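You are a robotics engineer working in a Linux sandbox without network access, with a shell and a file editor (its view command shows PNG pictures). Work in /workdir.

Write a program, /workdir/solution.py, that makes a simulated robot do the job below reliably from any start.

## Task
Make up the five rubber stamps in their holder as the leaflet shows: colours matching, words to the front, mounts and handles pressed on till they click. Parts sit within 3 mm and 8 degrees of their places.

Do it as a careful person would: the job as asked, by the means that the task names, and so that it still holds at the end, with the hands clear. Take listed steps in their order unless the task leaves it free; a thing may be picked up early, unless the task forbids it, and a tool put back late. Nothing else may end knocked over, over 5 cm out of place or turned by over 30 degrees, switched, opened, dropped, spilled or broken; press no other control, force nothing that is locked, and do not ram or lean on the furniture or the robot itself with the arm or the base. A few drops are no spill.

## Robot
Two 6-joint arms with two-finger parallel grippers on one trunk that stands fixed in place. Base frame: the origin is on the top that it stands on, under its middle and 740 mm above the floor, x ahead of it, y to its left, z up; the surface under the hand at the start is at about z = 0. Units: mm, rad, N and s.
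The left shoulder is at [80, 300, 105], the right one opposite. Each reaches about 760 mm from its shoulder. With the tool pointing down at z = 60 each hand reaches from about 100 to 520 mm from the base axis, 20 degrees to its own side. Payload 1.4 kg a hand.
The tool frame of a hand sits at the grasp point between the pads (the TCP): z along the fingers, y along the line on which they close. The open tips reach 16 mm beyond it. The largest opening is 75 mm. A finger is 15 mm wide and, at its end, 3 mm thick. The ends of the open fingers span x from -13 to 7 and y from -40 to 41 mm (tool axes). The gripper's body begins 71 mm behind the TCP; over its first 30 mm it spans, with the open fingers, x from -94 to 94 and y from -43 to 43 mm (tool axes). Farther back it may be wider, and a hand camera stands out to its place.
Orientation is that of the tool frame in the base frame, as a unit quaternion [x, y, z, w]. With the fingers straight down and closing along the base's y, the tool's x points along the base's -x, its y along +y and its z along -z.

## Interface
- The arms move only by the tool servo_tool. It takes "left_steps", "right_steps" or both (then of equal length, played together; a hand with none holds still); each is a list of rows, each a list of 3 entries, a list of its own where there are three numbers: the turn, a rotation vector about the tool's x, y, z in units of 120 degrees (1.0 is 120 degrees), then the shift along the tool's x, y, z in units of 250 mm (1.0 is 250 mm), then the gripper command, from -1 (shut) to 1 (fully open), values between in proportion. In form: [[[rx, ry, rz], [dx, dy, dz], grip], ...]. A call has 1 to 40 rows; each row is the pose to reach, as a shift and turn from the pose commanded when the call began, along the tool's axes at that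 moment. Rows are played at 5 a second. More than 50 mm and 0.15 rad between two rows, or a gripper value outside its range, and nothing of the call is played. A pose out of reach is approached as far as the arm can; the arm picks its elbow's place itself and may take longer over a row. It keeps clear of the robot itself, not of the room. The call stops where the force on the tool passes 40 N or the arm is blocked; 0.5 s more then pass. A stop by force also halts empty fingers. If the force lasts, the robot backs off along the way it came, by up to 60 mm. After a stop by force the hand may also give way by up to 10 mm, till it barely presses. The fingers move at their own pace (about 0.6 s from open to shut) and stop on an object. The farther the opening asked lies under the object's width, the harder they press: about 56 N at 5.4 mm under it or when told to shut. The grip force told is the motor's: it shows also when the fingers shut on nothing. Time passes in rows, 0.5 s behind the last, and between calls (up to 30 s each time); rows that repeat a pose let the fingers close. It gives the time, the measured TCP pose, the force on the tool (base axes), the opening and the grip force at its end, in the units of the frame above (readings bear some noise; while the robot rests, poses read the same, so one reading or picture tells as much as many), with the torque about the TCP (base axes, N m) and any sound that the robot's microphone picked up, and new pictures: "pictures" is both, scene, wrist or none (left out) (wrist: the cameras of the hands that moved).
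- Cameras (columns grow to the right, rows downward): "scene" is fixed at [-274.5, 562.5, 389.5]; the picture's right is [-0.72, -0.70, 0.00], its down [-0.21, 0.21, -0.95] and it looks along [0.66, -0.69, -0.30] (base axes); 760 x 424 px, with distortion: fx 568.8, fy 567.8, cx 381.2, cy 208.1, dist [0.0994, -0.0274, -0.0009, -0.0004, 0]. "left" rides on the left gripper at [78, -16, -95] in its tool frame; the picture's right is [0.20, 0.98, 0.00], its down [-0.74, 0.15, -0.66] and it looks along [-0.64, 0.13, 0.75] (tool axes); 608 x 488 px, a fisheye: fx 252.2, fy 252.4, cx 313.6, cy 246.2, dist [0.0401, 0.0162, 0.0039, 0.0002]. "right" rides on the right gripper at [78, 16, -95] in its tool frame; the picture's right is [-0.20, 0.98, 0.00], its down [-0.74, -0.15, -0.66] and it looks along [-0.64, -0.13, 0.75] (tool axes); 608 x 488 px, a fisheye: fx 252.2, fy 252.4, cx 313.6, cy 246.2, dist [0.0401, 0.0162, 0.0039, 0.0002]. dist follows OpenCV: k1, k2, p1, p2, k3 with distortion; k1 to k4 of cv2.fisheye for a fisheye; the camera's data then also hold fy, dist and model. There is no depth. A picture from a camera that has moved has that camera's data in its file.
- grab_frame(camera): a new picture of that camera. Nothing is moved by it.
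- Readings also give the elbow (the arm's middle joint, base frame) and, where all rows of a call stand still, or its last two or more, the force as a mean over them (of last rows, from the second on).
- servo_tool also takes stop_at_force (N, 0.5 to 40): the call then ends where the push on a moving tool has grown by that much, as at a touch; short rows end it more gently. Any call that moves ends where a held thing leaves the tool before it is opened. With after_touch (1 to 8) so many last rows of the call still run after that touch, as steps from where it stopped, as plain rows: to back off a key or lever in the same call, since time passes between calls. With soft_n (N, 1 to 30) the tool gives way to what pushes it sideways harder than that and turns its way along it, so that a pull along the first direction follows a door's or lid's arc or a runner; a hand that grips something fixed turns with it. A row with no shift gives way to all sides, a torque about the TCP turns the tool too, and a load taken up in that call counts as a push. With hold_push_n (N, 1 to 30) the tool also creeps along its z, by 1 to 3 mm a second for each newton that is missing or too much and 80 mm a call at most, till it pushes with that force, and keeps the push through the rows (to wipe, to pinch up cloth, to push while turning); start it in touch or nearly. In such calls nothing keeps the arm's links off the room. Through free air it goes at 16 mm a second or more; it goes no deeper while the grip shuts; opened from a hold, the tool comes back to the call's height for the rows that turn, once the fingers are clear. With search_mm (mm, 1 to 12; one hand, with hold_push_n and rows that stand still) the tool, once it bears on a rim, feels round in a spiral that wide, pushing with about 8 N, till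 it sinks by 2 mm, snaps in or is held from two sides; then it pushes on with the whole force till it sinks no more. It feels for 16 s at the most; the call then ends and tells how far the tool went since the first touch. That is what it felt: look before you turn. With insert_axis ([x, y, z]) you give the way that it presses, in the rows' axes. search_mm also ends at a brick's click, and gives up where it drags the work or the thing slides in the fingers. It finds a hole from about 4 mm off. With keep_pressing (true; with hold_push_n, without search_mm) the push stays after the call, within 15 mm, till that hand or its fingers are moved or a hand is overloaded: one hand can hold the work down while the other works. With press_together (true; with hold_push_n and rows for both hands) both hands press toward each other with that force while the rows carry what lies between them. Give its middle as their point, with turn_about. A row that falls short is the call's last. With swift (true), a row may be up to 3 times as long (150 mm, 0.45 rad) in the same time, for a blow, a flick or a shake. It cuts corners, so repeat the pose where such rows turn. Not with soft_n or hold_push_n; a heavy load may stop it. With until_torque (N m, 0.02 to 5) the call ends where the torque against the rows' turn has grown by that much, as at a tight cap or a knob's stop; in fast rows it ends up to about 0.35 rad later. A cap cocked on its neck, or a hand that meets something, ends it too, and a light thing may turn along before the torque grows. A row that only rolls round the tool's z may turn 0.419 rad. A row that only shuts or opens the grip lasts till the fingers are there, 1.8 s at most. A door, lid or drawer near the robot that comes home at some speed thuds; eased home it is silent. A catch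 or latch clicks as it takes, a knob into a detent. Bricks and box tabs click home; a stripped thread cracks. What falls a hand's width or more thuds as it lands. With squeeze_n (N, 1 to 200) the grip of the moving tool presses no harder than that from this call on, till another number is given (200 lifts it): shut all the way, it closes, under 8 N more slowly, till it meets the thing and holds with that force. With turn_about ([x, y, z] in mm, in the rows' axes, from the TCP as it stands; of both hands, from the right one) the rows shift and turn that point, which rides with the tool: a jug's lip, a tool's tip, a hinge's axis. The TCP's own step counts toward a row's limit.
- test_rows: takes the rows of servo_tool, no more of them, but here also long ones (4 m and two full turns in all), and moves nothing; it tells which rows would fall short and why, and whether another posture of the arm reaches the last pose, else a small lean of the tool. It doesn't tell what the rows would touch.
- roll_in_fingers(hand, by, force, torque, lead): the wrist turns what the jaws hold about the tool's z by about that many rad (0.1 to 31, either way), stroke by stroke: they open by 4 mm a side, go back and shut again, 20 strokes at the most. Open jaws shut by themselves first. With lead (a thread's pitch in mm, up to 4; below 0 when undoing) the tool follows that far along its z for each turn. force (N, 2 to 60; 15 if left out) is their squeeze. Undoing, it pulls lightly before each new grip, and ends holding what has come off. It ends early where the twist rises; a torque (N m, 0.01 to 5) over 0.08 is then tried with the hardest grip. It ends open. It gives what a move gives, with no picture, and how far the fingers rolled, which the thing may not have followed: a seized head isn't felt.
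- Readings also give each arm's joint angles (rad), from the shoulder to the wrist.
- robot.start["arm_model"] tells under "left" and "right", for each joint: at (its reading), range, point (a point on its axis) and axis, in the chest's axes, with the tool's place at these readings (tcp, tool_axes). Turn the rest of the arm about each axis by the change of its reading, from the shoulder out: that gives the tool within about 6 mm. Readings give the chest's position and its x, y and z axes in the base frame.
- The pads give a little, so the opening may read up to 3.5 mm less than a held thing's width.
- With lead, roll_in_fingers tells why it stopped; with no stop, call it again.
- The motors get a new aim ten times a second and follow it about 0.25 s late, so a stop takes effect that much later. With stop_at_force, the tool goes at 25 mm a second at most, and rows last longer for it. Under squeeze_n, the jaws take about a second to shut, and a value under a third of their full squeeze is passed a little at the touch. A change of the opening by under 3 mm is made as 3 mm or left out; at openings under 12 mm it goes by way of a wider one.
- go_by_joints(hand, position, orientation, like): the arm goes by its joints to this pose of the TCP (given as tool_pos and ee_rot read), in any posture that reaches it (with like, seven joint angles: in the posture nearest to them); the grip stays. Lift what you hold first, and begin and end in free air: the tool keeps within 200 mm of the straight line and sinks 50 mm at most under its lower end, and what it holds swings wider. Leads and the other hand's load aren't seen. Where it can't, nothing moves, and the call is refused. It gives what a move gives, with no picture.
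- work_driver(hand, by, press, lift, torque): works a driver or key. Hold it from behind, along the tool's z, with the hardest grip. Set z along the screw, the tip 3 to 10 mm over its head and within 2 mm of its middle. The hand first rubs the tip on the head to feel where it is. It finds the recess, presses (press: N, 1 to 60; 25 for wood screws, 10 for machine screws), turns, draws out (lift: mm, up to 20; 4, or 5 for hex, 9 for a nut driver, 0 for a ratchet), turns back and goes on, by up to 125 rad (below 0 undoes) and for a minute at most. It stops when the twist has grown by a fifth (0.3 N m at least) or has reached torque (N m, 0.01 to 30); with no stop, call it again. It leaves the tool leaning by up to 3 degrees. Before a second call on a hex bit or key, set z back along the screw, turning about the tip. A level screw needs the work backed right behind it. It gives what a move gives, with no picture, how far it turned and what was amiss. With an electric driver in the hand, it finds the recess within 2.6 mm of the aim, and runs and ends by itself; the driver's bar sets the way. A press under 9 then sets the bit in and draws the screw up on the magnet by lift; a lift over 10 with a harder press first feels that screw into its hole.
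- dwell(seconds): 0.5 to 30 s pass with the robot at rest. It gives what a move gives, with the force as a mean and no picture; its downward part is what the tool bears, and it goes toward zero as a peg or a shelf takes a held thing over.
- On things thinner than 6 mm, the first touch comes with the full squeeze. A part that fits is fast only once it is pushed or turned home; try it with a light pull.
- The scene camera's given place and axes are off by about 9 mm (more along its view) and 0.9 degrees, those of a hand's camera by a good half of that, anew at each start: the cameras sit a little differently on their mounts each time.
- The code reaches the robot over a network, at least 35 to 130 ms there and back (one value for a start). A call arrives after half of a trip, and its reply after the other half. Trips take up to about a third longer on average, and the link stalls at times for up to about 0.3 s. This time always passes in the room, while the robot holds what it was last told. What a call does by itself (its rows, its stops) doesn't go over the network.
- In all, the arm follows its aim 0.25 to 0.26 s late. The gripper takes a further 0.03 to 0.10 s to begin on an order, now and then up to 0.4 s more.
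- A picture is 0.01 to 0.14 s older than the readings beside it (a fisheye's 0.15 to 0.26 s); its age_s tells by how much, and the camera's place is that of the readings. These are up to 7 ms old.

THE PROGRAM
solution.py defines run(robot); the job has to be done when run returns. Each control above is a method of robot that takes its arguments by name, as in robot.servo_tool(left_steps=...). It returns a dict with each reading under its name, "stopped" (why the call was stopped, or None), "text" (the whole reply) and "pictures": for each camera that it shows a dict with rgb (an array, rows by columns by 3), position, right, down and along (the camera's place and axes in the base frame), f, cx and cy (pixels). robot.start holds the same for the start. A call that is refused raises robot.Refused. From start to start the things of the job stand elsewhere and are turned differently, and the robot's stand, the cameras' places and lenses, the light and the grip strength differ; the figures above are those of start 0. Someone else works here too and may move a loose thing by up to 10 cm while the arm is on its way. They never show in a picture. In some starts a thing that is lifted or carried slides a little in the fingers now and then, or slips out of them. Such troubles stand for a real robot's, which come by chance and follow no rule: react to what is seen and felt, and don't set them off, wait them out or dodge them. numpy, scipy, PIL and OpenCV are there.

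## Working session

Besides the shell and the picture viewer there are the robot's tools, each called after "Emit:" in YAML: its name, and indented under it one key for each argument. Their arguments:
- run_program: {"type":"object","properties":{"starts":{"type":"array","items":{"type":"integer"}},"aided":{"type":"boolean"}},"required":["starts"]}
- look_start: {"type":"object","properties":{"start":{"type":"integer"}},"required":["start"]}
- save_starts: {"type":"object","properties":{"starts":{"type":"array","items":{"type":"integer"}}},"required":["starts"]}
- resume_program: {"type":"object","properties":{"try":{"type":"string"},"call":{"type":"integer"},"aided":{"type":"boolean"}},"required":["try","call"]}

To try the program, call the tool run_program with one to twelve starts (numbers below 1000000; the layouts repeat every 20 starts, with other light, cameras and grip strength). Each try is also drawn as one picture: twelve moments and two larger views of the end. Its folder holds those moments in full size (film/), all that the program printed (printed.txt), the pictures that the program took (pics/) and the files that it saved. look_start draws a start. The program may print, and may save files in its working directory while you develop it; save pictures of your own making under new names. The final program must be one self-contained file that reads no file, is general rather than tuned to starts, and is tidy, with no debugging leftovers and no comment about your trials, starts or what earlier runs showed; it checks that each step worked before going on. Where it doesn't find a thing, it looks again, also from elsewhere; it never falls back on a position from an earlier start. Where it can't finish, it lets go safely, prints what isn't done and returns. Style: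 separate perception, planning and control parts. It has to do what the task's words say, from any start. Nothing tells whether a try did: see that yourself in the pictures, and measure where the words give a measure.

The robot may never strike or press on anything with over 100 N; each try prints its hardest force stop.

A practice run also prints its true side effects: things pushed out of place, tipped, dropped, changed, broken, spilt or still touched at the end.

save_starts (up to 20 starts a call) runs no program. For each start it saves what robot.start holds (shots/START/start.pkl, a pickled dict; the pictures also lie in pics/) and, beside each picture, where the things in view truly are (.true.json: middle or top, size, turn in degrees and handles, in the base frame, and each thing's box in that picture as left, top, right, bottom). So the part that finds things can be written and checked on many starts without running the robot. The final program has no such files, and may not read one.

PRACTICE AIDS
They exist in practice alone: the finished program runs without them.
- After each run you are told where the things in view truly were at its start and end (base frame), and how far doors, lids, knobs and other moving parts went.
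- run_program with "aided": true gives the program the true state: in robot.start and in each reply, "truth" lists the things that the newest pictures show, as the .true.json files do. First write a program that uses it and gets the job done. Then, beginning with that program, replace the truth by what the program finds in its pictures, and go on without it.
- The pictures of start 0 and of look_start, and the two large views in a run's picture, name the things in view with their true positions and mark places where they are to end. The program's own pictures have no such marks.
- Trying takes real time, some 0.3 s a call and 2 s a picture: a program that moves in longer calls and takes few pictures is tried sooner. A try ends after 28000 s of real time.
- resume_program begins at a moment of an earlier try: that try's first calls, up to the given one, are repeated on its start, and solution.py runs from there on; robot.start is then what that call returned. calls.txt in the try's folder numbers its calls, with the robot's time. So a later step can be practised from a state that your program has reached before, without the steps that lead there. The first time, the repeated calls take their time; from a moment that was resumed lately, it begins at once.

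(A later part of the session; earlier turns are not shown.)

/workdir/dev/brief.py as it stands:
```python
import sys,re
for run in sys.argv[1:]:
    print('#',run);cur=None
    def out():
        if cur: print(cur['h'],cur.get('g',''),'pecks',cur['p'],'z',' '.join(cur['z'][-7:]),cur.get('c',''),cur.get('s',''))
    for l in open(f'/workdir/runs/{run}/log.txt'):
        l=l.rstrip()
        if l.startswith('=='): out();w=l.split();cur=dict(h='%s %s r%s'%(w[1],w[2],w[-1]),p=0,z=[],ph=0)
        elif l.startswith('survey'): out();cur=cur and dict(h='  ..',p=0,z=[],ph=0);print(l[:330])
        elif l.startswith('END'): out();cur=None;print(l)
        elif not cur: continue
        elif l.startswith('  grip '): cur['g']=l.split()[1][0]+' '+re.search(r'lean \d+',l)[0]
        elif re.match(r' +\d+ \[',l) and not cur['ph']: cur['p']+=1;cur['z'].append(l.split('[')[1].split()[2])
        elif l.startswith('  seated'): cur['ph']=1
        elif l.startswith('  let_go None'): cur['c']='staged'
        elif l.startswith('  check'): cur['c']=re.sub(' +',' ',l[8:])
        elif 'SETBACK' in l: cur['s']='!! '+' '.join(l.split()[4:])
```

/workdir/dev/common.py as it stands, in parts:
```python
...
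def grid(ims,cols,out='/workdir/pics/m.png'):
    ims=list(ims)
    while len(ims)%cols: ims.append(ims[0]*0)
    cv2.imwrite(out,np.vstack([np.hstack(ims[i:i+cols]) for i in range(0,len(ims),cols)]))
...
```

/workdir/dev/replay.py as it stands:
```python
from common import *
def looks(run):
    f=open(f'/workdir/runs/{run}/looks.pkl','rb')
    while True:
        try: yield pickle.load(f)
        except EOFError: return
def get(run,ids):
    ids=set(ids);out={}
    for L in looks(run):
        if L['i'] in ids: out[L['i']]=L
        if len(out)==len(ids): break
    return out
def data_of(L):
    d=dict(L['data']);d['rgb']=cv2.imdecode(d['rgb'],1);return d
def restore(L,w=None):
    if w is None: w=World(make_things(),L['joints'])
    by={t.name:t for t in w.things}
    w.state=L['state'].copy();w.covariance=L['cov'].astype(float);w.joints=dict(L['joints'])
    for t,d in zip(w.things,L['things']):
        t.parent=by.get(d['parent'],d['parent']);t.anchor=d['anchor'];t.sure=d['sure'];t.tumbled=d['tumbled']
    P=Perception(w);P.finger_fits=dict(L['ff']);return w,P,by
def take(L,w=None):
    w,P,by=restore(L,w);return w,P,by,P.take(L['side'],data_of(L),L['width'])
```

```bash
cd /workdir; python dev/brief.py 019_start0 | head -30 | cut -c1-200;  python dev/brief.py 019_start7 | cut -c1-200
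```

```text
# 019_start0
survey rack [119, 16, 14, 15, 21, 13, -6] d46 a0; leaflet 2.76 [ 612. -193.] -91; yellow die [89, 87, 84, 102] d12 a-90; blue handle [-8, -2, 15, 8] d503 a0; red handle [197, 195, 196, 194] d7 a0; gre
blue die r137 l lean 0 pecks 2 z 4.3 1.7 True [-0.4 0.1 0. 0.1 -0. -0.6] 
red die r168 l lean 14 pecks 3 z 4.7 3.2 2.3 True [ 0.4 -0.2 0.1 -0.1 -0. -0.3] 
green die r192 l lean 0 pecks 0 z  staged 
green die r214 r lean 0 pecks 2 z 3.8 0.6 True [ 0. 0.1 -0. -0.1 0.1 0. ] 
yellow die r240 l lean 10 pecks 0 z  staged 
yellow die r262 r lean 0 pecks 3 z 4.3 5. 0.6 True [-0.4 -0. 0.1 0. -0.1 -1. ] 
white die r289 r lean 0 pecks 2 z 3.6 0.1 True [-0.2 -0.2 -0. 0. -0.2 -0.1] 
blue mount r314 r lean 7 pecks 2 z 6.2 1.8 True [-0.5 0.3 0.1 -0.4 -0.2 -0.7] 
red mount r343 r lean 14 pecks 4 z 7.7 7.7 7.7 3.1 True [-0.7 0.9 0.2 -0.6 -0. -0.5] 
green mount r373 r lean 0 pecks 1 z 0.9 True [-0.1 0.3 -0. -0.2 0.1 0.1] 
yellow mount r398 r lean 0 pecks 1 z 1.1 True [-0.1 -0. 0. -0. 0. 0.1] 
white mount r420 r lean 0 pecks 1 z 0.4 True [-0.1 0.3 0.1 -0.1 0.1 0.3] 
blue handle r442  pecks 0 z   
survey rack [119, 16, 14, 15, 21, 13, -6] d46 a0; leaflet 2.76 [ 612. -193.] -92; blue die [96, 101, 98, 99] d168 a79; red die [123, 126, 119, 58] d415 a-2; green die [105, 98, 0, -1] d398 a-149; yell
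  ..  pecks 0 z   
survey rack [119, 16, 14, 15, 21, 13, -6] d46 a0; leaflet 2.76 [ 611. -193.] -92; blue die [96, 101, 98, 99] d168 a79; red die [123, 126, 119, 58] d415 a-2; green die [105, 98, 0, -1] d398 a-149; yell
  ..  pecks 0 z   !! it is not to be found
blue handle r522  pecks 0 z   
survey rack [119, 16, 14, 15, 21, 13, -6] d46 a0; leaflet 2.76 [ 611. -193.] -92; blue die [96, 101, 98, 99] d168 a79; red die [123, 126, 119, 58] d415 a-2; green die [105, 98, 0, -1] d398 a-149; yell
  ..  pecks 0 z   
survey rack [119, 16, 14, 15, 21, 13, -6] d46 a0; leaflet 2.76 [ 611. -193.] -92; blue die [96, 101, 98, 99] d168 a79; red die [123, 126, 119, 58] d415 a-2; green die [105, 98, 0, -1] d398 a-149; yell
  ..  pecks 0 z   
survey rack [119, 16, 14, 15, 21, 13, -6] d46 a0; leaflet 2.76 [ 611. -193.] -92; blue die [96, 101, 98, 99] d168 a79; red die [123, 126, 119, 58] d415 a-2; green die [105, 98, 0, -1] d398 a-149; yell
  ..  pecks 0 z   !! it is not to be found
blue handle r619  pecks 0 z   
survey rack [119, 16, 14, 15, 21, 13, -6] d46 a0; leaflet 2.76 [ 611. -194.] -92; blue die [96, 101, 98, 99] d168 a79; red die [123, 126, 119, 58] d415 a-2; green die [105, 98, 0, -1] d398 a-149; yell
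  ..  pecks 0 z   
survey rack [119, 16, 14, 15, 21, 13, -6] d46 a0; leaflet 2.76 [ 611. -194.] -92; blue die [96, 101, 98, 99] d168 a79; red die [123, 126, 119, 58] d415 a-2; green die [105, 98, 0, -1] d398 a-149; yell
# 019_start7
survey leaflet 2.90 [ 637. -234.] -90; red die [160, 167, 164, 163] d6 a-1; green die [146, 143, 146, 141] d7 a1; yellow die [70, 61, 70, 72] d6 a90 [('left', [0.1, 0.1, 0.2, 1.1, -0.2, 1.0]), ('right
blue die r115 r lean 0 pecks 9 z 1. 0.9 1. 1.1 1. 3.8 1.1 True [-0.3 -0.1 -0. 0.1 0. -0.4] 
red die r164 r lean 14 pecks 2 z 3.2 1.2 True [ 0.1 0.1 0.1 -0.1 -0.1 -0.6] 
green die r189 l lean 0 pecks 0 z  staged 
green die r211 r lean 0 pecks 2 z 3.5 0.9 True [-0.4 -0. 0. 0.1 -0.1 -0.1] 
yellow die r236 r lean 22 pecks 0 z   !! it slipped out of the fingers
yellow die r259  pecks 0 z   !! no hand can take it
yellow die r261  pecks 0 z   !! no hand can take it
yellow die r265  pecks 0 z   !! no hand can take it
white die r268 l lean 0 pecks 0 z  staged 
white die r290 r lean 0 pecks 2 z 3.8 -0.3 True [-0.5 0.3 0. -0.1 -0.1 -0.1] 
yellow die r314  pecks 0 z   !! no hand can take it
yellow die r317  pecks 0 z   !! no hand can take it
yellow die r321  pecks 0 z   !! no hand can take it
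yellow die r323  pecks 0 z   !! no hand can take it
blue mount r326 r lean 7 pecks 1 z 1. True [-0.1 0.2 0. -0.2 -0.1 -1.2] 
red mount r352 r lean 7 pecks 1 z 0.7 True [ 0.4 -0.1 -0. -0.1 0.1 0.1] 
green mount r379 r lean 0 pecks 2 z 5.1 0.6 True [-0.2 -0.4 -0.1 0.1 -0. -0. ] 
white mount r404 r lean 0 pecks 1 z 0.1 True [ 0. -0.1 -0. 0. 0. 0.2] 
blue handle r427 r lean 7 pecks 2 z 9.6 1.4 True [ -0.1 0. 0. -0.1 0.3 120. ] 
red handle r452 r lean 10 pecks 2 z 9. 1.6 True [-0.1 -0. -0. 0. -0.5 -0. ] 
green handle r478 r lean 44 pecks 1 z 0.8 True [ 0.2 0. -0. 0.4 0. 165. ] 
white handle r505 r lean 7 pecks 1 z 0.8 True [ 0.1 0.3 0.1 0.1 0.3 15. ] 
END real 528 calls 553 looks 101Exception ignored on flushing sys.stdout:
BrokenPipeError: [Errno 32] Broken pipe
```

```bash
cd /workdir; cat src/f_perception.py
```

```text
# ======================================================================================
# Perception: finding and following the things
# ======================================================================================

Sighting = namedtuple('Sighting', 'picture pose score')
NO_BOXES = Boxes([])
MATCH_SHARE = 0.6
# How a thing may have moved on the table, and between the fingers.
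NUDGE = spread((0.4, 0.4, 0), (0, 0, 0.15))
SHOVE = spread((5, 5, 0), (0, 0, 2))
GRIP_PLAY = spread((0.4, 1.5, 0.4), (1.5, 0.5, 2.0))
CREEP = spread(0.07, 0.15)
SLIDE = spread((3.5, 0.7, 3.5), (1.5, 7, 1.5))


def make_things():
    things = [Thing('holder', None, holder_shape()), Thing('rack', None, rack_shape()), Thing('leaflet', None, leaflet_shape())]
    for kind, make_shape in (('die', die_shape), ('mount', mount_shape), ('handle', HandleShape)):
        things += [Thing(kind, colour, make_shape(colour)) for colour in COLOURS]
    return things


class Perception:
    """Brings the world up to date with the pictures."""

    def __init__(self, world):
        self.world = world
        self.holder, self.rack, self.leaflet = world.things[:3]
        self.parts = world.things[3:]
        self.finger_fits = dict.fromkeys(SIDES, 0)

    def take(self, side, data, opening):
        """Make a picture ready; the first ones of a camera also show how it sits on its hand."""
        picture = Picture(data)
        picture.side, picture.joints = side, inverse(side, picture.read_pose @ inv(camera_mount(side)))
        self.world.set_joints(side, picture.joints)
        if self.finger_fits[side] < 10 and opening > 70:
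            self.finger_fits[side] += self.fit_fingers(picture, finger_shape(opening))
        picture.mask_fingers(self.world.mount(side), opening)
        picture.relate_to_table(self.camera(picture), Boxes(self.world.boxes()))
        return picture

    def camera(self, picture):
        self.world.set_joints(picture.side, picture.joints)
        return self.world.camera_frame(picture.side).pose

    def predictor(self, picture, of):
        self.world.set_joints(picture.side, picture.joints)
        return lambda: self.world.frame(of).seen_from(self.world.camera_frame(picture.side))

    def blockers(self, picture, thing):
        to_camera = inv(self.camera(picture))
        return Boxes([(to_camera @ pose, half) for pose, half in self.world.boxes([thing])])

    def fit_fingers(self, picture, shape):
        predict = self.predictor(picture, picture.side)
        frame = predict()
        pose, covariance = frame.pose, self.world.uncertainty(frame)
        if not self.finger_fits[picture.side]:
            pose = search_pose(picture, shape, pose, 1.5 * covariance, NO_BOXES, picture.usable, 2000)
        fit = fit_edges(picture, shape, pose, (frame.pose, covariance), NO_BOXES)
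        return bool(fit and fit.matched > 0.75 * fit.seen and self.world.correct(predict, fit.pose, fit.rows, fit.values, 30))

    # ---- things whose place is known ----

    def follow(self, picture, thing):
        """Refine a known thing. Above zero if it is there, below if it is not, zero if that can't be told."""
        predict = self.predictor(picture, thing)
        frame, blockers = predict(), self.blockers(picture, thing)
        covariance = self.world.uncertainty(frame)
        if len(visible_edges(picture, thing.shape, frame.pose, blockers)[1]) < max(12, len(thing.shape.edges) // 12):
            return 0.0
        blur = np.sqrt(np.trace(covariance[:3, :3]) + 400 * np.trace(covariance[3:, 3:])) * picture.focal[0] / norm(frame.pose[:3, 3])
        starts = [frame.pose]
        if blur > 2.5:
            starts.append(search_pose(picture, thing.shape, frame.pose, 1.5 * covariance, blockers, picture.usable,
                                      int(np.clip(60 * blur, 200, 1200))))
        fits = [fit_edges(picture, thing.shape, start, (frame.pose, covariance), blockers, (3, 2, 2)) for start in starts]
        fit = max(filter(None, fits), key=lambda fit: fit.matched - MATCH_SHARE * fit.seen, default=None)
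        picture.fits[thing] = fit
        if not fit:
            return 0.0
        support = fit.matched - MATCH_SHARE * fit.seen
        if support > 0 and self.world.correct(predict, fit.pose, fit.rows, fit.values, 30):
            return support
        return min(support, -1.0)

    def follow_all(self, picture, first=(), leave_out=()):
        """Follow everything near the camera; the big things come first, as they fix the arm best."""
        eye = self.camera(picture)[:3, 3]
        near = [thing for thing in self.world.things if thing.known and thing not in (*first, *leave_out)
                and norm(self.world.pose(thing)[:3, 3] - eye) < (350 if thing in self.parts else 650)]
        seen = {}
        for thing in [*first, *near]:
            seen[thing] = self.follow(picture, thing)
            if seen[thing] < 0 and thing in first:
                seen[thing] = self.follow_loosely(picture, thing, SHOVE * (thing.parent is None))
        return seen

    def follow_loosely(self, picture, thing, freedom):
        """Follow a thing that may have moved by so much along its parent's axes, with less trust in the arm."""
        before = self.world.save()
        self.world.unsettle(thing, freedom)
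        self.world.loosen((picture.side, 'play'), 9 * World.ARM_ERRORS['play'])
        support = self.follow(picture, thing)
        if support <= 0:
            self.world.restore(before)
        return support

    def follow_held(self, picture, part, creep):
        """Follow a part in the fingers. It counts as having slid only if that suits the picture far better."""
        before = self.world.save()
        self.world.unsettle(part, creep)
        firm, unslid = self.follow(picture, part), self.world.save()
        self.world.restore(before)
        self.world.unsettle(part, SLIDE)
        slid = self.follow(picture, part)
        if slid > 0 and (firm <= 0 or firm < slid / 2 - 2):
            return slid
        self.world.restore(unslid)
        return firm

    def centre_in_hand(self, part, hold):
        """The fingers bring what they shut on to their middle and square to their pads."""
        middle = KNOB_MIDDLE if part.kind == 'handle' else part.shape.boxes[0][0][:3, 3]
        now = self.world.local_pose(part) @ shift(*middle)
        across = inv(hold)[1, :3] if part.kind == 'handle' else np.eye(3)[np.abs(now[1, :3]).argmax()]
        across = now[:3, :3] @ across * np.sign(now[1, :3] @ across)
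        square = make_pose(from_twist(np.r_[0, 0, 0, np.cross(across, Y)])[:3, :3] @ now[:3, :3], now[:3, 3] * (1, 0, 1))
        rows = np.diag([0, 1 / 0.7, 0, 1 / DEG, 0, 1 / DEG]) @ np.kron(np.eye(2), square[:3, :3])
        self.world.correct(lambda: self.world.frame(part).then(shift(*middle)).seen_from(self.world.frame(part.parent)),
                           square, rows, np.zeros(6))

    def lettering(self, picture, thing):
        """For an upright die: above zero if its word is seen at its front, below if at its back."""
        pose = self.world.pose(thing)
        if thing.kind != 'die' or pose[2, 2] < 0.9:
            return 0.0
        return float(np.clip(word_side(picture, thing, inv(self.camera(picture)) @ pose), -2, 2))

    def is_seated(self, picture, part, seat):
        """Whether a part is seen in its seat, level and with its word to the front."""
        seen = self.follow_all(picture, [self.holder, part])
        offset = inv(seat) @ self.world.local_pose(part)
        if seen[part] <= 0 or norm(offset[:3, 3]) > 2.5 or offset[2, 2] < np.cos(4 * DEG) or self.lettering(picture, part) < -0.2:
            return False
        level = seat @ turn(Z, heading(offset))
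        rows = np.diag([1 / 0.6, 1 / 0.6, 1 / 0.3, 2 / DEG, 2 / DEG, 0])
        return self.world.correct(lambda: self.world.frame(part).seen_from(self.world.frame(part.parent)), level, rows, np.zeros(6))

    def confirm(self, thing, picture):
        """Make sure of a loose thing in a close picture, searching round its last place if need be."""
        seen = self.follow_all(picture, [self.holder] if thing is self.holder else [self.holder, thing])
        if not (thing.sure and seen[thing] > 0 and self.lettering(picture, thing) > -0.2):
            if thing.parent is self.rack and seen[thing] <= 0:
                self.find(self.rack, [picture], self.world.middle(self.rack), 140)
                seen[thing] = self.follow(picture, thing)
            thing.sure = ((thing.parent is self.rack and seen[thing] > 0)
                          or self.find(thing, [picture], self.world.middle(thing), 160, thing.tumbled))
        return thing.sure

    def colours_agree(self, picture, thing, pose=None):
        """How well the picture has a thing's colours where it should be, from -1 to 1."""
        pose = inv(self.camera(picture)) @ (self.world.pose(thing) if pose is None else pose)
        patches = thing.shape.surface(inv(pose)[:3, 3])
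        mask = ~self.blockers(picture, thing).hide(np.zeros(3), transform(pose, patches.point))
        if not mask.any():
            return 0.0
        return float(colour_score(picture, select(patches, mask), pose[None], picture.unclaimed)[0] * mask.mean())

    def keep_best(self, attempts, pictures, thing):
        """Of several ways to bring the world in line with a picture, keep the one that all pictures bear out best."""
        before, outcomes = self.world.save(), []
        for attempt in attempts:
            attempt()
            support = sum(self.follow(picture, thing) for picture in pictures)
            support += sum(10 * self.colours_agree(picture, thing) + 3 * self.lettering(picture, thing) for picture in pictures)
            outcomes.append((support, self.world.save()))
            self.world.restore(before)
        support, after = max(outcomes, key=lambda outcome: outcome[0], default=(0, before))
        thing.outcomes = [round(o[0]) for o in outcomes]
        if support > 3:
            self.world.restore(after)
        return support > 3

    # ---- things that have to be found ----

    def claim_known(self, picture, except_for=()):
        to_camera = inv(self.camera(picture))
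        picture.unclaimed = picture.usable.copy()
        for thing in self.world.things:
            if thing.known and thing is not self.leaflet and thing not in except_for:
                picture.claim(thing.shape, to_camera @ self.world.pose(thing))

    def likely_spots(self, picture, thing, around, radius):
        """Spots on the table where the picture has a blot of the thing's colours and size, and how clear each is."""
        camera, small = self.camera(picture), thing in self.parts
        step, window = (4, 5) if small else (12, 3)
        offsets = np.arange(-radius - 40, radius + 40, step)
        spots = np.dstack(np.meshgrid(around[0] + offsets, around[1] + offsets, 12.0))
        pixels = picture.project(transform(inv(camera), spots))
        colours, unclaimed = sample(picture.colour, pixels), sample(picture.unclaimed, pixels)
        own = [m for m in np.unique(thing.shape.patches.material) if (thing.shape.patches.material == m).mean() > 0.1]
        if thing.kind in ('die', 'handle'):
            own = [MATERIALS.index(thing.colour)]
        blot = np.maximum(evidence(colours[..., None, :], own).max(-1), 0) * unclaimed
        strength = cv2.blur(blot, (window, window))
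        if small:
            strength -= cv2.blur(blot, (25, 25))
        bare = cv2.blur(np.maximum(evidence(colours, 0), 0) * unclaimed, (21, 21))
        keep = (strength > 0.25) & (bare > 0.1) & (norm(spots[..., :2] - around[:2], axis=-1) < radius)
        keep &= norm(spots - camera[:3, 3], axis=-1) < 700
        if small:
            keep &= strength >= cv2.dilate(strength, np.ones((7, 7))) - 0.25
            keep &= np.min([norm(spots - base, axis=-1) for base in ARM_BASE.values()], axis=0) < 700
            keep[1::2] = keep[:, 1::2] = False
        spots, strength = spots[keep], strength[keep]
        if self.leaflet.known:
            stand = Boxes([(self.world.pose(self.leaflet) @ box, half) for box, half in self.leaflet.shape.boxes])
            strength = strength * ~stand.hide(camera[:3, 3], spots)
        order = np.argsort(-strength)[:120 if small else 400]
        order = order[strength[order] > 0]
        return spots[order] * (1, 1, 0), strength[order]

    def sight(self, picture, thing, around, radius, resting):
        """The best matches for a thing that lies in one of the resting poses within a radius of a spot."""
        spots, strength = self.likely_spots(picture, thing, around, radius)
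        if not len(spots):
            return []
        headings = turn(Z, np.arange(0, 360, 20 if thing in self.parts else 6) * DEG)
        poses = (make_pose(position=spots)[:, None, None] @ headings[:, None] @ np.array(resting)).reshape(-1, 4, 4)
        patches = select(thing.shape.patches, slice(None, None, 1 + len(thing.shape.patches.point) // 80))
        to_camera = inv(self.camera(picture))
        scores = np.concatenate([colour_score(picture, patches, to_camera @ some, picture.unclaimed)
                                 for some in np.array_split(poses, 1 + len(poses) // 2000)])
        scores += 0.5 * np.repeat(strength - strength.max(), len(poses) // len(spots)) * (thing in self.parts)
        sightings, centres = [], transform(poses, centre_of(thing.shape)[None])[:, 0]
        floor = max(0.05, scores.max() - 0.3)
        while len(sightings) < 3 + len(resting) and scores.max() > floor:
            best = scores.argmax()
            twins = poses[best] @ turn(Z, np.arange(0, 360, {'die': 90, 'rack': 180}.get(thing.kind, 360)) * DEG)
            guesses = twins[:2] if thing.kind == 'die' and poses[best][2, 2] > 0.9 else twins[:1]
            sightings.append(max((self.examine(picture, thing, guess) for guess in guesses), key=lambda sighting: sighting.score))
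            alike = (poses[:, None, :3, :3] * twins[:, :3, :3]).sum((2, 3)).max(1) > 1 + 2 * np.cos(50 * DEG)
            scores[alike & (norm(centres - centres[best], axis=1) < (25 if thing in self.parts else 50))] = -1
        return sightings

    def examine(self, picture, thing, pose):
        """Fit a thing near a guessed pose, leaving the world as it is."""
        camera, blockers = self.camera(picture), self.blockers(picture, thing)
        guess = Frame(pose, np.zeros((6, len(self.world.state)))).seen_from(self.world.camera_frame(picture.side))
        freedom = spread((6, 6, 0.3), (0.2, 0.2, 10 if thing in self.parts else 3))
        covariance = self.world.uncertainty(guess) + in_own_axes(pose, freedom)
        found = search_pose(picture, thing.shape, guess.pose, covariance, blockers, picture.unclaimed, 200 if thing in self.parts else 700)
        fit = fit_edges(picture, thing.shape, found, (guess.pose, 4 * covariance), blockers, (3, 3, 2, 2))
        if fit:
            found = fit.pose
        word = word_side(picture, thing, found) if thing.kind == 'die' and pose[2, 2] > 0.9 else 0
        if word < 0:
            found = found @ turn(Z, np.pi)
        score = (fit.matched / (fit.seen + 8) if fit else 0) + 0.1 * min(abs(word), 2)
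        return Sighting(picture, camera @ found, self.colours_agree(picture, thing, camera @ found) + score)

    def adopt(self, thing, sighting, resting):
        """Enter a sighted thing into the world, lying on the table."""
        picture, seen = sighting.picture, inv(self.camera(sighting.picture)) @ sighting.pose
        self.world.put(thing, None, settled(thing, sighting.pose, resting), ON_TABLE)
        self.world.unsettle(thing, spread((0, 0, 0.4), (0.5, 0.5, 0)) * (thing.kind == 'handle'))
        predict = self.predictor(picture, thing)
        frame = predict()
        fit = fit_edges(picture, thing.shape, seen, (frame.pose, self.world.uncertainty(frame)), self.blockers(picture, thing), (3, 2, 2))
        if not (fit and fit.matched > MATCH_SHARE * fit.seen and self.world.correct(predict, fit.pose, fit.rows, fit.values, 30)):
            self.world.put(thing, None, thing.anchor, ON_TABLE / 25)

    def find(self, thing, pictures, around=WORK_CENTRE, radius=650, any_way_up=False):
        """Search the pictures for a thing that lies on the table. Returns whether it was found."""
        resting = resting_poses(thing.kind, thing.colour)[:None if any_way_up else 1]
        for picture in pictures:
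            self.claim_known(picture, self.world.with_riders(thing))
        sightings = [sighting for picture in pictures for sighting in self.sight(picture, thing, around, radius, resting)
                     if sighting.score > 0.5 and not self.is_taken(thing, sighting.pose)]
        sightings = sorted(sightings, key=lambda sighting: -sighting.score)[:4 if thing in self.parts else 7]
        attempts = [partial(self.adopt, thing, sighting, resting) for sighting in sightings]
        return self.keep_best(attempts + [lambda: None] * thing.known, pictures, thing)

    def is_taken(self, thing, pose):
        """Whether something else is known to be there."""
        return Boxes(self.world.boxes(self.world.with_riders(thing))).distance(transform(pose, centre_of(thing.shape)[None]))[0] < 4

    def find_leaflet(self, pictures):
        """Search the table for the leaflet's print, which faces the robot."""
        bearing, distance, across = np.meshgrid(np.arange(-60, 81, 4) * DEG, np.arange(200, 800, 11.0), np.arange(-600, 501, 30.0))
        poses = (turn(Z, bearing) @ shift(distance, across) @ turn(Z, -np.pi / 2)).reshape(-1, 4, 4)
        poses = poses[norm(poses[:, :3, 3] - WORK_CENTRE, axis=1) < 480]
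        views = [(picture, inv(self.camera(picture))) for picture in pictures]
        scores = np.concatenate([sum(leaflet_score(picture, to_camera @ some, 2) for picture, to_camera in views)
                                 for some in np.array_split(poses, 20)])
        poses, random = poses[np.argsort(-scores)[:30]], np.random.default_rng(0)
        for size in (1.0, 0.5, 0.2):
            poses = (poses[:, None] @ from_twist(random.normal(size=(30, 6)) * (15, 5, 0, 0, 0, 2 * DEG) * size)).reshape(-1, 4, 4)
            scores = sum(leaflet_score(picture, to_camera @ poses, 7) for picture, to_camera in views)
            poses = poses[np.argsort(-scores)[:15]]
        self.leaflet_score = scores.max()
        if scores.max() > 0.6:
            self.world.put(self.leaflet, None, poses[0], spread((5, 4, 0.3), (0.7, 0.1, 1)))

    def find_handles_in_rack(self, pictures):
        """Tell which handle stands in which hole of the rack."""
        holes = shift(RACK_PITCH * np.arange(-2, 3), 0, RACK_SIZE[2] - HANDLE_PEG)
        slides = shift(np.arange(-16, 17, 4.0))[:, None]
        poses = (self.world.pose(self.rack) @ slides @ holes).reshape(-1, 4, 4)
        free = [thing for thing in self.parts if thing.kind == 'handle' and not thing.known]
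        scores = np.array([[colour_score(picture, thing.shape.patches, inv(self.camera(picture)) @ poses, picture.usable)
                            for picture in pictures] for thing in free]).reshape(len(free), len(pictures), len(slides), len(holes))
        scores = np.sort(scores, axis=1)[:, -2:].mean(1)
        slide = scores.max(2, initial=0).sum(0).argmax()
        self.world.put(self.rack, None, self.world.pose(self.rack) @ slides[slide, 0], ON_TABLE / 100)
        for thing, own in zip(free, scores[:, slide]):
            thing.rack_scores = own
            if own.max() > 0.35 and own.max() >= scores[:, slide, own.argmax()].max():
                self.world.put(thing, self.rack, holes[own.argmax()], spread((0.6, 0.6, 0.2), (0.7, 0.7, 0.1)))
                thing.sure = True

    def survey(self, pictures):
        """Find whatever is not yet known in pictures from all over the table."""
        by_side = {side: [picture for picture in pictures if picture.side == side] for side in SIDES}
        if not self.holder.known and self.find(self.holder, by_side['right']):
            self.keep_best([partial(self.follow, picture, self.holder) for picture in by_side['left']], by_side['left'], self.holder)
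            self.holder.sure = True
        if not self.holder.known:
            return
        if not self.leaflet.known:
            self.find_leaflet(by_side['right'])
        for picture in pictures:
            picture.relate_to_table(self.camera(picture), Boxes(self.world.boxes()))
        if not self.rack.known and self.find(self.rack, by_side['right']):
            self.find_handles_in_rack(by_side['right'])
        for picture in pictures:
            self.follow_all(picture)
        for kind in ('mount', 'die', 'handle'):
            for part in self.parts:
                if part.kind == kind and not part.known:
                    self.find(part, pictures, any_way_up=part.tumbled)


def settled(thing, pose, resting):
    """The resting pose on the table that is nearest to a pose."""
    rest = max(resting, key=lambda rest: rest[2, 2] * pose[2, 2] + (thing.kind != 'handle') * rest[2, :2] @ pose[2, :2])
    middle = centre_of(thing.shape)
    if thing.kind == 'handle':
        angle = np.arctan2(pose[1, 2], pose[0, 2])
    else:
        angle = heading(pose @ inv(rest))
    level = turn(Z, angle) @ rest
    return moved(level, (transform(pose, middle) - transform(level, middle)) * (1, 1, 0))
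```

View /workdir/runs/019_start0/film.png

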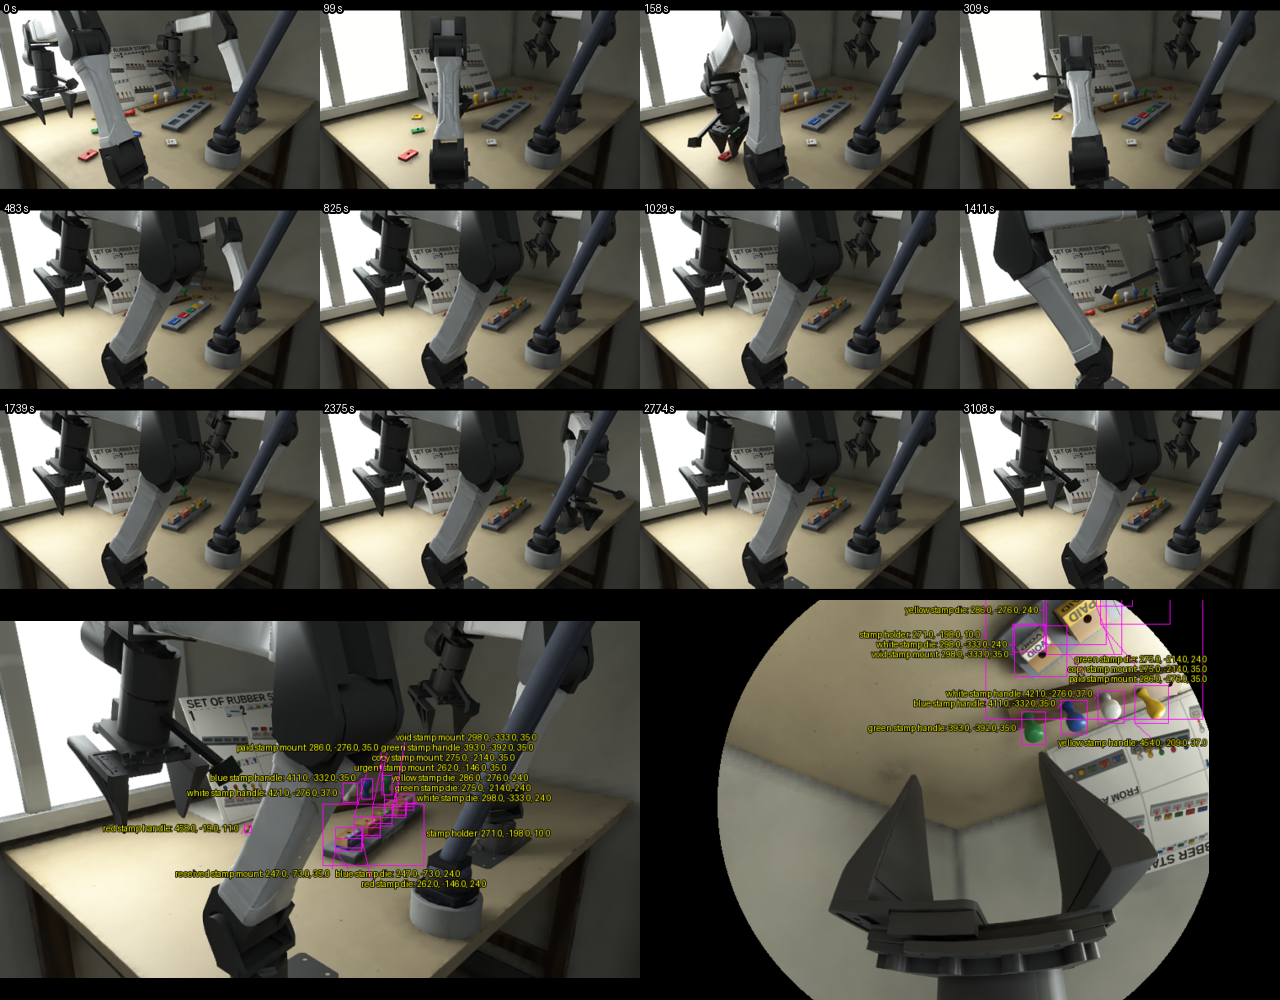

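```bash
cd /workdir; head -1 runs/019_start0/log.txt | cut -c1-900; grep -n "call " runs/019_start0/log.txt | grep -v "==" | grep -v snap | head -20 | cut -c1-220; grep -n -A12 "== green handle" runs/019_start0/log.txt | head -50 | cut -c1-200; cat dev/tsurvey.py | head -50; cat dev/zoom.py
```

```text
survey rack [119, 16, 14, 15, 21, 13, -6] d46 a0; leaflet 2.76 [ 612. -193.] -91; yellow die [89, 87, 84, 102] d12 a-90; blue handle [-8, -2, 15, 8] d503 a0; red handle [197, 195, 196, 194] d7 a0; green handle MISSING [-56, -20, -8, -5]; yellow handle [25, 33, -16, -10] d42 a0; white handle [19, 48, 45, 45] d334 a0 [('left', [-0.8, 0.4, 0.4, 1.5, -1.4, 2.2]), ('right', [0.6, 0.1, 0.2, -0.2, 0.9, -0.8])] {'left': 8, 'right': 7}
243:== green handle call 942 t 0 real 819
244-  look 219 r view<locate hg:11/56 R:13/19 L:12/12 hy:1/14
245-  look 220 r view<locate H:66/103 hg:6/53 R:17/36 L:14/14 mg:11/27 hy:4/31
246-  look 221 r view<locate hg:20/49 R:30/55 L:22/28 hy:15/41
247-  look 222 r pick hg:18/34 R:14/36 L:19/26 hy:8/38
248-  grip right [ 490. -363.   22.] lean 37 w 26.6 hold [-7.5  0.  51.5] room 1.13
249-  look 223 r grip hg:10/39 R:5/27 L:4/13 hy:14/38
250-  !! SETBACK green handle it has moved
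251:== green handle call 968 t 1513 real 837
252-  look 224 r view<locate hg:5/36 R:6/15 L:16/18 hy:3/37
253-  look 225 r view<locate hg:11/30 R:2/17 L:11/19 hy:5/12
254-  look 226 r view<locate H:31/40 hg:4/27 R:6/26 L:8/13 mw:44/61
255-  look 227 r pick H:94/124 hg:26/61 R:30/62 L:13/13 dw:16/17 mr:44/68 mg:53/81 my:65/95 mw:69/86 hy:3/29
256-  look 228 r view<locate hg:23/59 R:38/64 L:16/16 hy:3/41
257-  look 229 r view<locate hg:11/59 R:37/64 L:29/32 hy:11/37
258-  look 230 r pick hg:11/25 R:10/35 L:18/22 hy:14/40
259-  grip right [ 490. -365.   22.] lean 37 w 26.6 hold [-7.5  0.  51.5] room 1.11
260-  look 231 r grip hg:10/26 R:9/24 hy:9/34
261-  !! SETBACK green handle it has moved
262:== green handle call 1000 t 1562 real 865
263-  look 232 r view<locate hg:4/37 R:2/15 L:18/18 hy:3/38
264-  !! SETBACK green handle no hand can take it
265:== green handle call 1004 t 0 real 869
266-  look 233 r view<locate hg:26/56 R:16/54 L:17/17 hy:2/43
267-  look 234 r pick H:22/27 hg:7/35 R:7/24 mw:14/16 hy:1/16
268-  look 235 r view<locate hg:19/41 R:9/43 L:20/20 hy:3/44
269-  look 236 r pick H:102/137 hg:19/28 R:35/51 L:4/15 dg:7/14 dy:8/18 dw:14/17 mr:31/79 mg:12/82 my:35/92 mw:26/78 hy:4/55
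270-  look 237 r pick H:45/67 hg:6/25 R:1/24 L:10/14 my:48/66 mw:35/56
271-  look 238 r pick H:26/31 hg:10/41 R:5/15 L:9/12 mw:35/56
272-  !! SETBACK green handle it is not where it was seen
273-== yellow handle call 1028 t 0 real 892
274-  look 239 r view<locate hy:5/45 R:36/73 L:33/40
275-  look 240 r view<locate H:26/44 hy:7/49 R:37/43 L:7/22 dw:7/17 my:20/53 mw:53/78
276-  look 241 r view<locate H:56/79 hy:10/57 R:25/67 L:21/21 mr:59/86 mg:17/27
277-survey rack [119, 16, 14, 15, 21, 13, -6] d46 a0; leaflet 2.76 [ 610. -194.] -92; blue die [96, 101, 98, 99] d167 a79; red die [123, 126, 119, 58] d415 a-2; green die [105, 98, 0, -1] d397 a-149; 
--
370:== green handle call 1765 t 0 real 1447
371-  look 446 r pick H:32/48 hg:7/58 dw:17/18 mw:55/71
372-  look 447 r view<locate hg:11/53 R:3/24
373-  look 448 r view<locate hg:23/58 R:5/22 hb:6/12
374-  look 449 r pick hg:10/41 R:6/38 L:19/24 hb:3/21 hy:4/14
375-  look 450 r view<locate H:23/32 hg:10/31 L:9/14 mw:17/20 hb:0/13
376-  look 451 r pick H:40/50 hg:15/35 R:26/89 L:31/38 dy:10/20 dw:17/21 my:37/58 mw:49/70 hb:7/19
377-  look 452 r view<locate hg:25/48 R:11/62 mw:14/15 hb:5/20 hy:10/14
378-  look 453 r pick H:98/133 hg:3/61 R:9/58 L:17/17 dw:16/17 mg:49/79 my:61/92 mw:70/86 hb:2/17
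379-  !! SETBACK green handle it is not where it was seen
380:== green handle call 1797 t 0 real 1483
381-  look 454 r pick hg:12/56 R:15/95 L:16/18 mw:11/16 hy:8/22
382-  look 455 r pick hg:14/39 R:29/85 L:32/42 hb:8/18 hy:2/17
383-  look 456 r view<locate hg:17/59 R:9/41 L:19/19 hb:3/17
from common import *
def report(P,s,verbose=False):
    w=P.world;tr=truth(s);out=[]
    for t in w.things:
        if t.kind=='leaflet': out.append('leaflet %.2f %s %.0f'%(P.leaflet_score,transform(w.pose(t),[0,96.5,0])[:2].round(),heading(w.pose(t))/DEG) if t.known else 'NO LEAFLET');continue
        if not t.known: out.append(t.name+' MISSING %s'%getattr(t,'outcomes',''));continue
        M=w.pose(t)
        if t.name in tr: d=norm(M[:2,3]-tr[t.name][:2,3]);a=wrap(heading(M)-heading(tr[t.name]))/DEG
        elif t.kind=='handle' and tr.get('lying',[0])[0]==t.colour: d=norm(transform(M,[0,0,29])[:2]-tr['lying'][1][:2]);a=0
        else: continue
        if t.kind=='handle':a=0
        if t.kind=='rack':a=wrap(2*a*DEG)/2/DEG
        if d>5 or abs(a)>5 or verbose: out.append('%s %s d%.0f a%.0f'%(t.name,getattr(t,'outcomes',''),d,a))
    return '; '.join(out)
if __name__=='__main__':
  for s in map(int,sys.argv[1:]):
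    t0=time.time();L=pickle.load(open(f'/workdir/runs/009_start{s}/log.pkl','rb'));P=Perception(new_world(s))
    pics=[P.take(h,p,r[h+'_gripper_width']) for h,r,p in L];P.survey(pics)
    print(s,'%.0fs'%(time.time()-t0),P.finger_fits,report(P,s,len(sys.argv)<3))
from replay import *
def zoom(pic,w,things,center,size=(150,110),k=5,fits=(),gamma=.7):
    """crop round a world point, with the model edges of things drawn as the world has them"""
    cam=inv(w.camera_frame(pic.side).pose);c=pic.project(transform(cam,center));x0,y0=int(c[0]-size[0]/2),int(c[1]-size[1]/2);x0=max(x0,0);y0=max(y0,0)
    im=pic.rgb[y0:y0+size[1],x0:x0+size[0],::-1];im=np.clip((np.maximum(im,0)/np.percentile(im,98))**gamma*255,0,255).astype(np.uint8)
    im=cv2.resize(im,(size[0]*k,size[1]*k),interpolation=cv2.INTER_CUBIC);P=Perception(w)
    for t in things:
        e,px,*_=visible_edges(pic,t.shape,cam@w.pose(t),P.blockers(pic,t))
        for p in px: cv2.circle(im,tuple(np.int32(((p-(x0,y0)+.5)*k-.5)*16)),24,(255,0,255),-1,16,4)
    return im[::-1,::-1].copy()
def after(run,i):
    """picture i with the world as it was at the next look (same joints)"""
    Ls=get(run,(i,i+1));w,P,by,pic=take(Ls[i]);return Ls[i],w,P,by,pic
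if __name__=='__main__':
    run=sys.argv[1];ims=[]
    for i,L in get(run,map(int,sys.argv[2:])).items():
        w,P,by,pic=take(L);t=by[L['part']];w.unsettle(t,CREEP);w.unsettle(by['holder'],NUDGE);P.follow_all(pic,[by['holder'],t])
        im=zoom(pic,w,[x for x in w.things if x.known],w.middle(t));cv2.putText(im,str(i),(5,15),0,.5,(0,0,0));ims.append(im)
    grid(ims,2)
```

```bash
cd /workdir; cat > dev/t40.py <<'E'
from replay import *
run=sys.argv[1];ims=[]
for i,L in get(run,map(int,sys.argv[2:])).items():
    im=data_of(L)['rgb'][:380,:,::-1];im=np.clip(im*max(1,min(4,170/np.percentile(im,85))),0,255).astype(np.uint8)[::-1,::-1].copy();cv2.putText(im,str(i),(5,15),0,.5,(0,0,255));ims.append(im)
grid(ims,3 if len(ims)>4 else 2)
E
cd dev; python t40.py 019_start0 7 8 9 10 11 12; sed -n 1,14p ../runs/019_start0/calls.txt
```

```text
1 2.2 s servo_tool
2 3.8 s servo_tool
3 5.6 s servo_tool
4 6.8 s servo_tool
5 7.8 s dwell
6 7.9 s grab_frame
7 10.0 s servo_tool
8 11.0 s dwell
9 11.1 s grab_frame
10 13.2 s servo_tool
11 14.2 s dwell
12 15.2 s dwell
13 15.3 s grab_frame
14 17.4 s servo_tool
```

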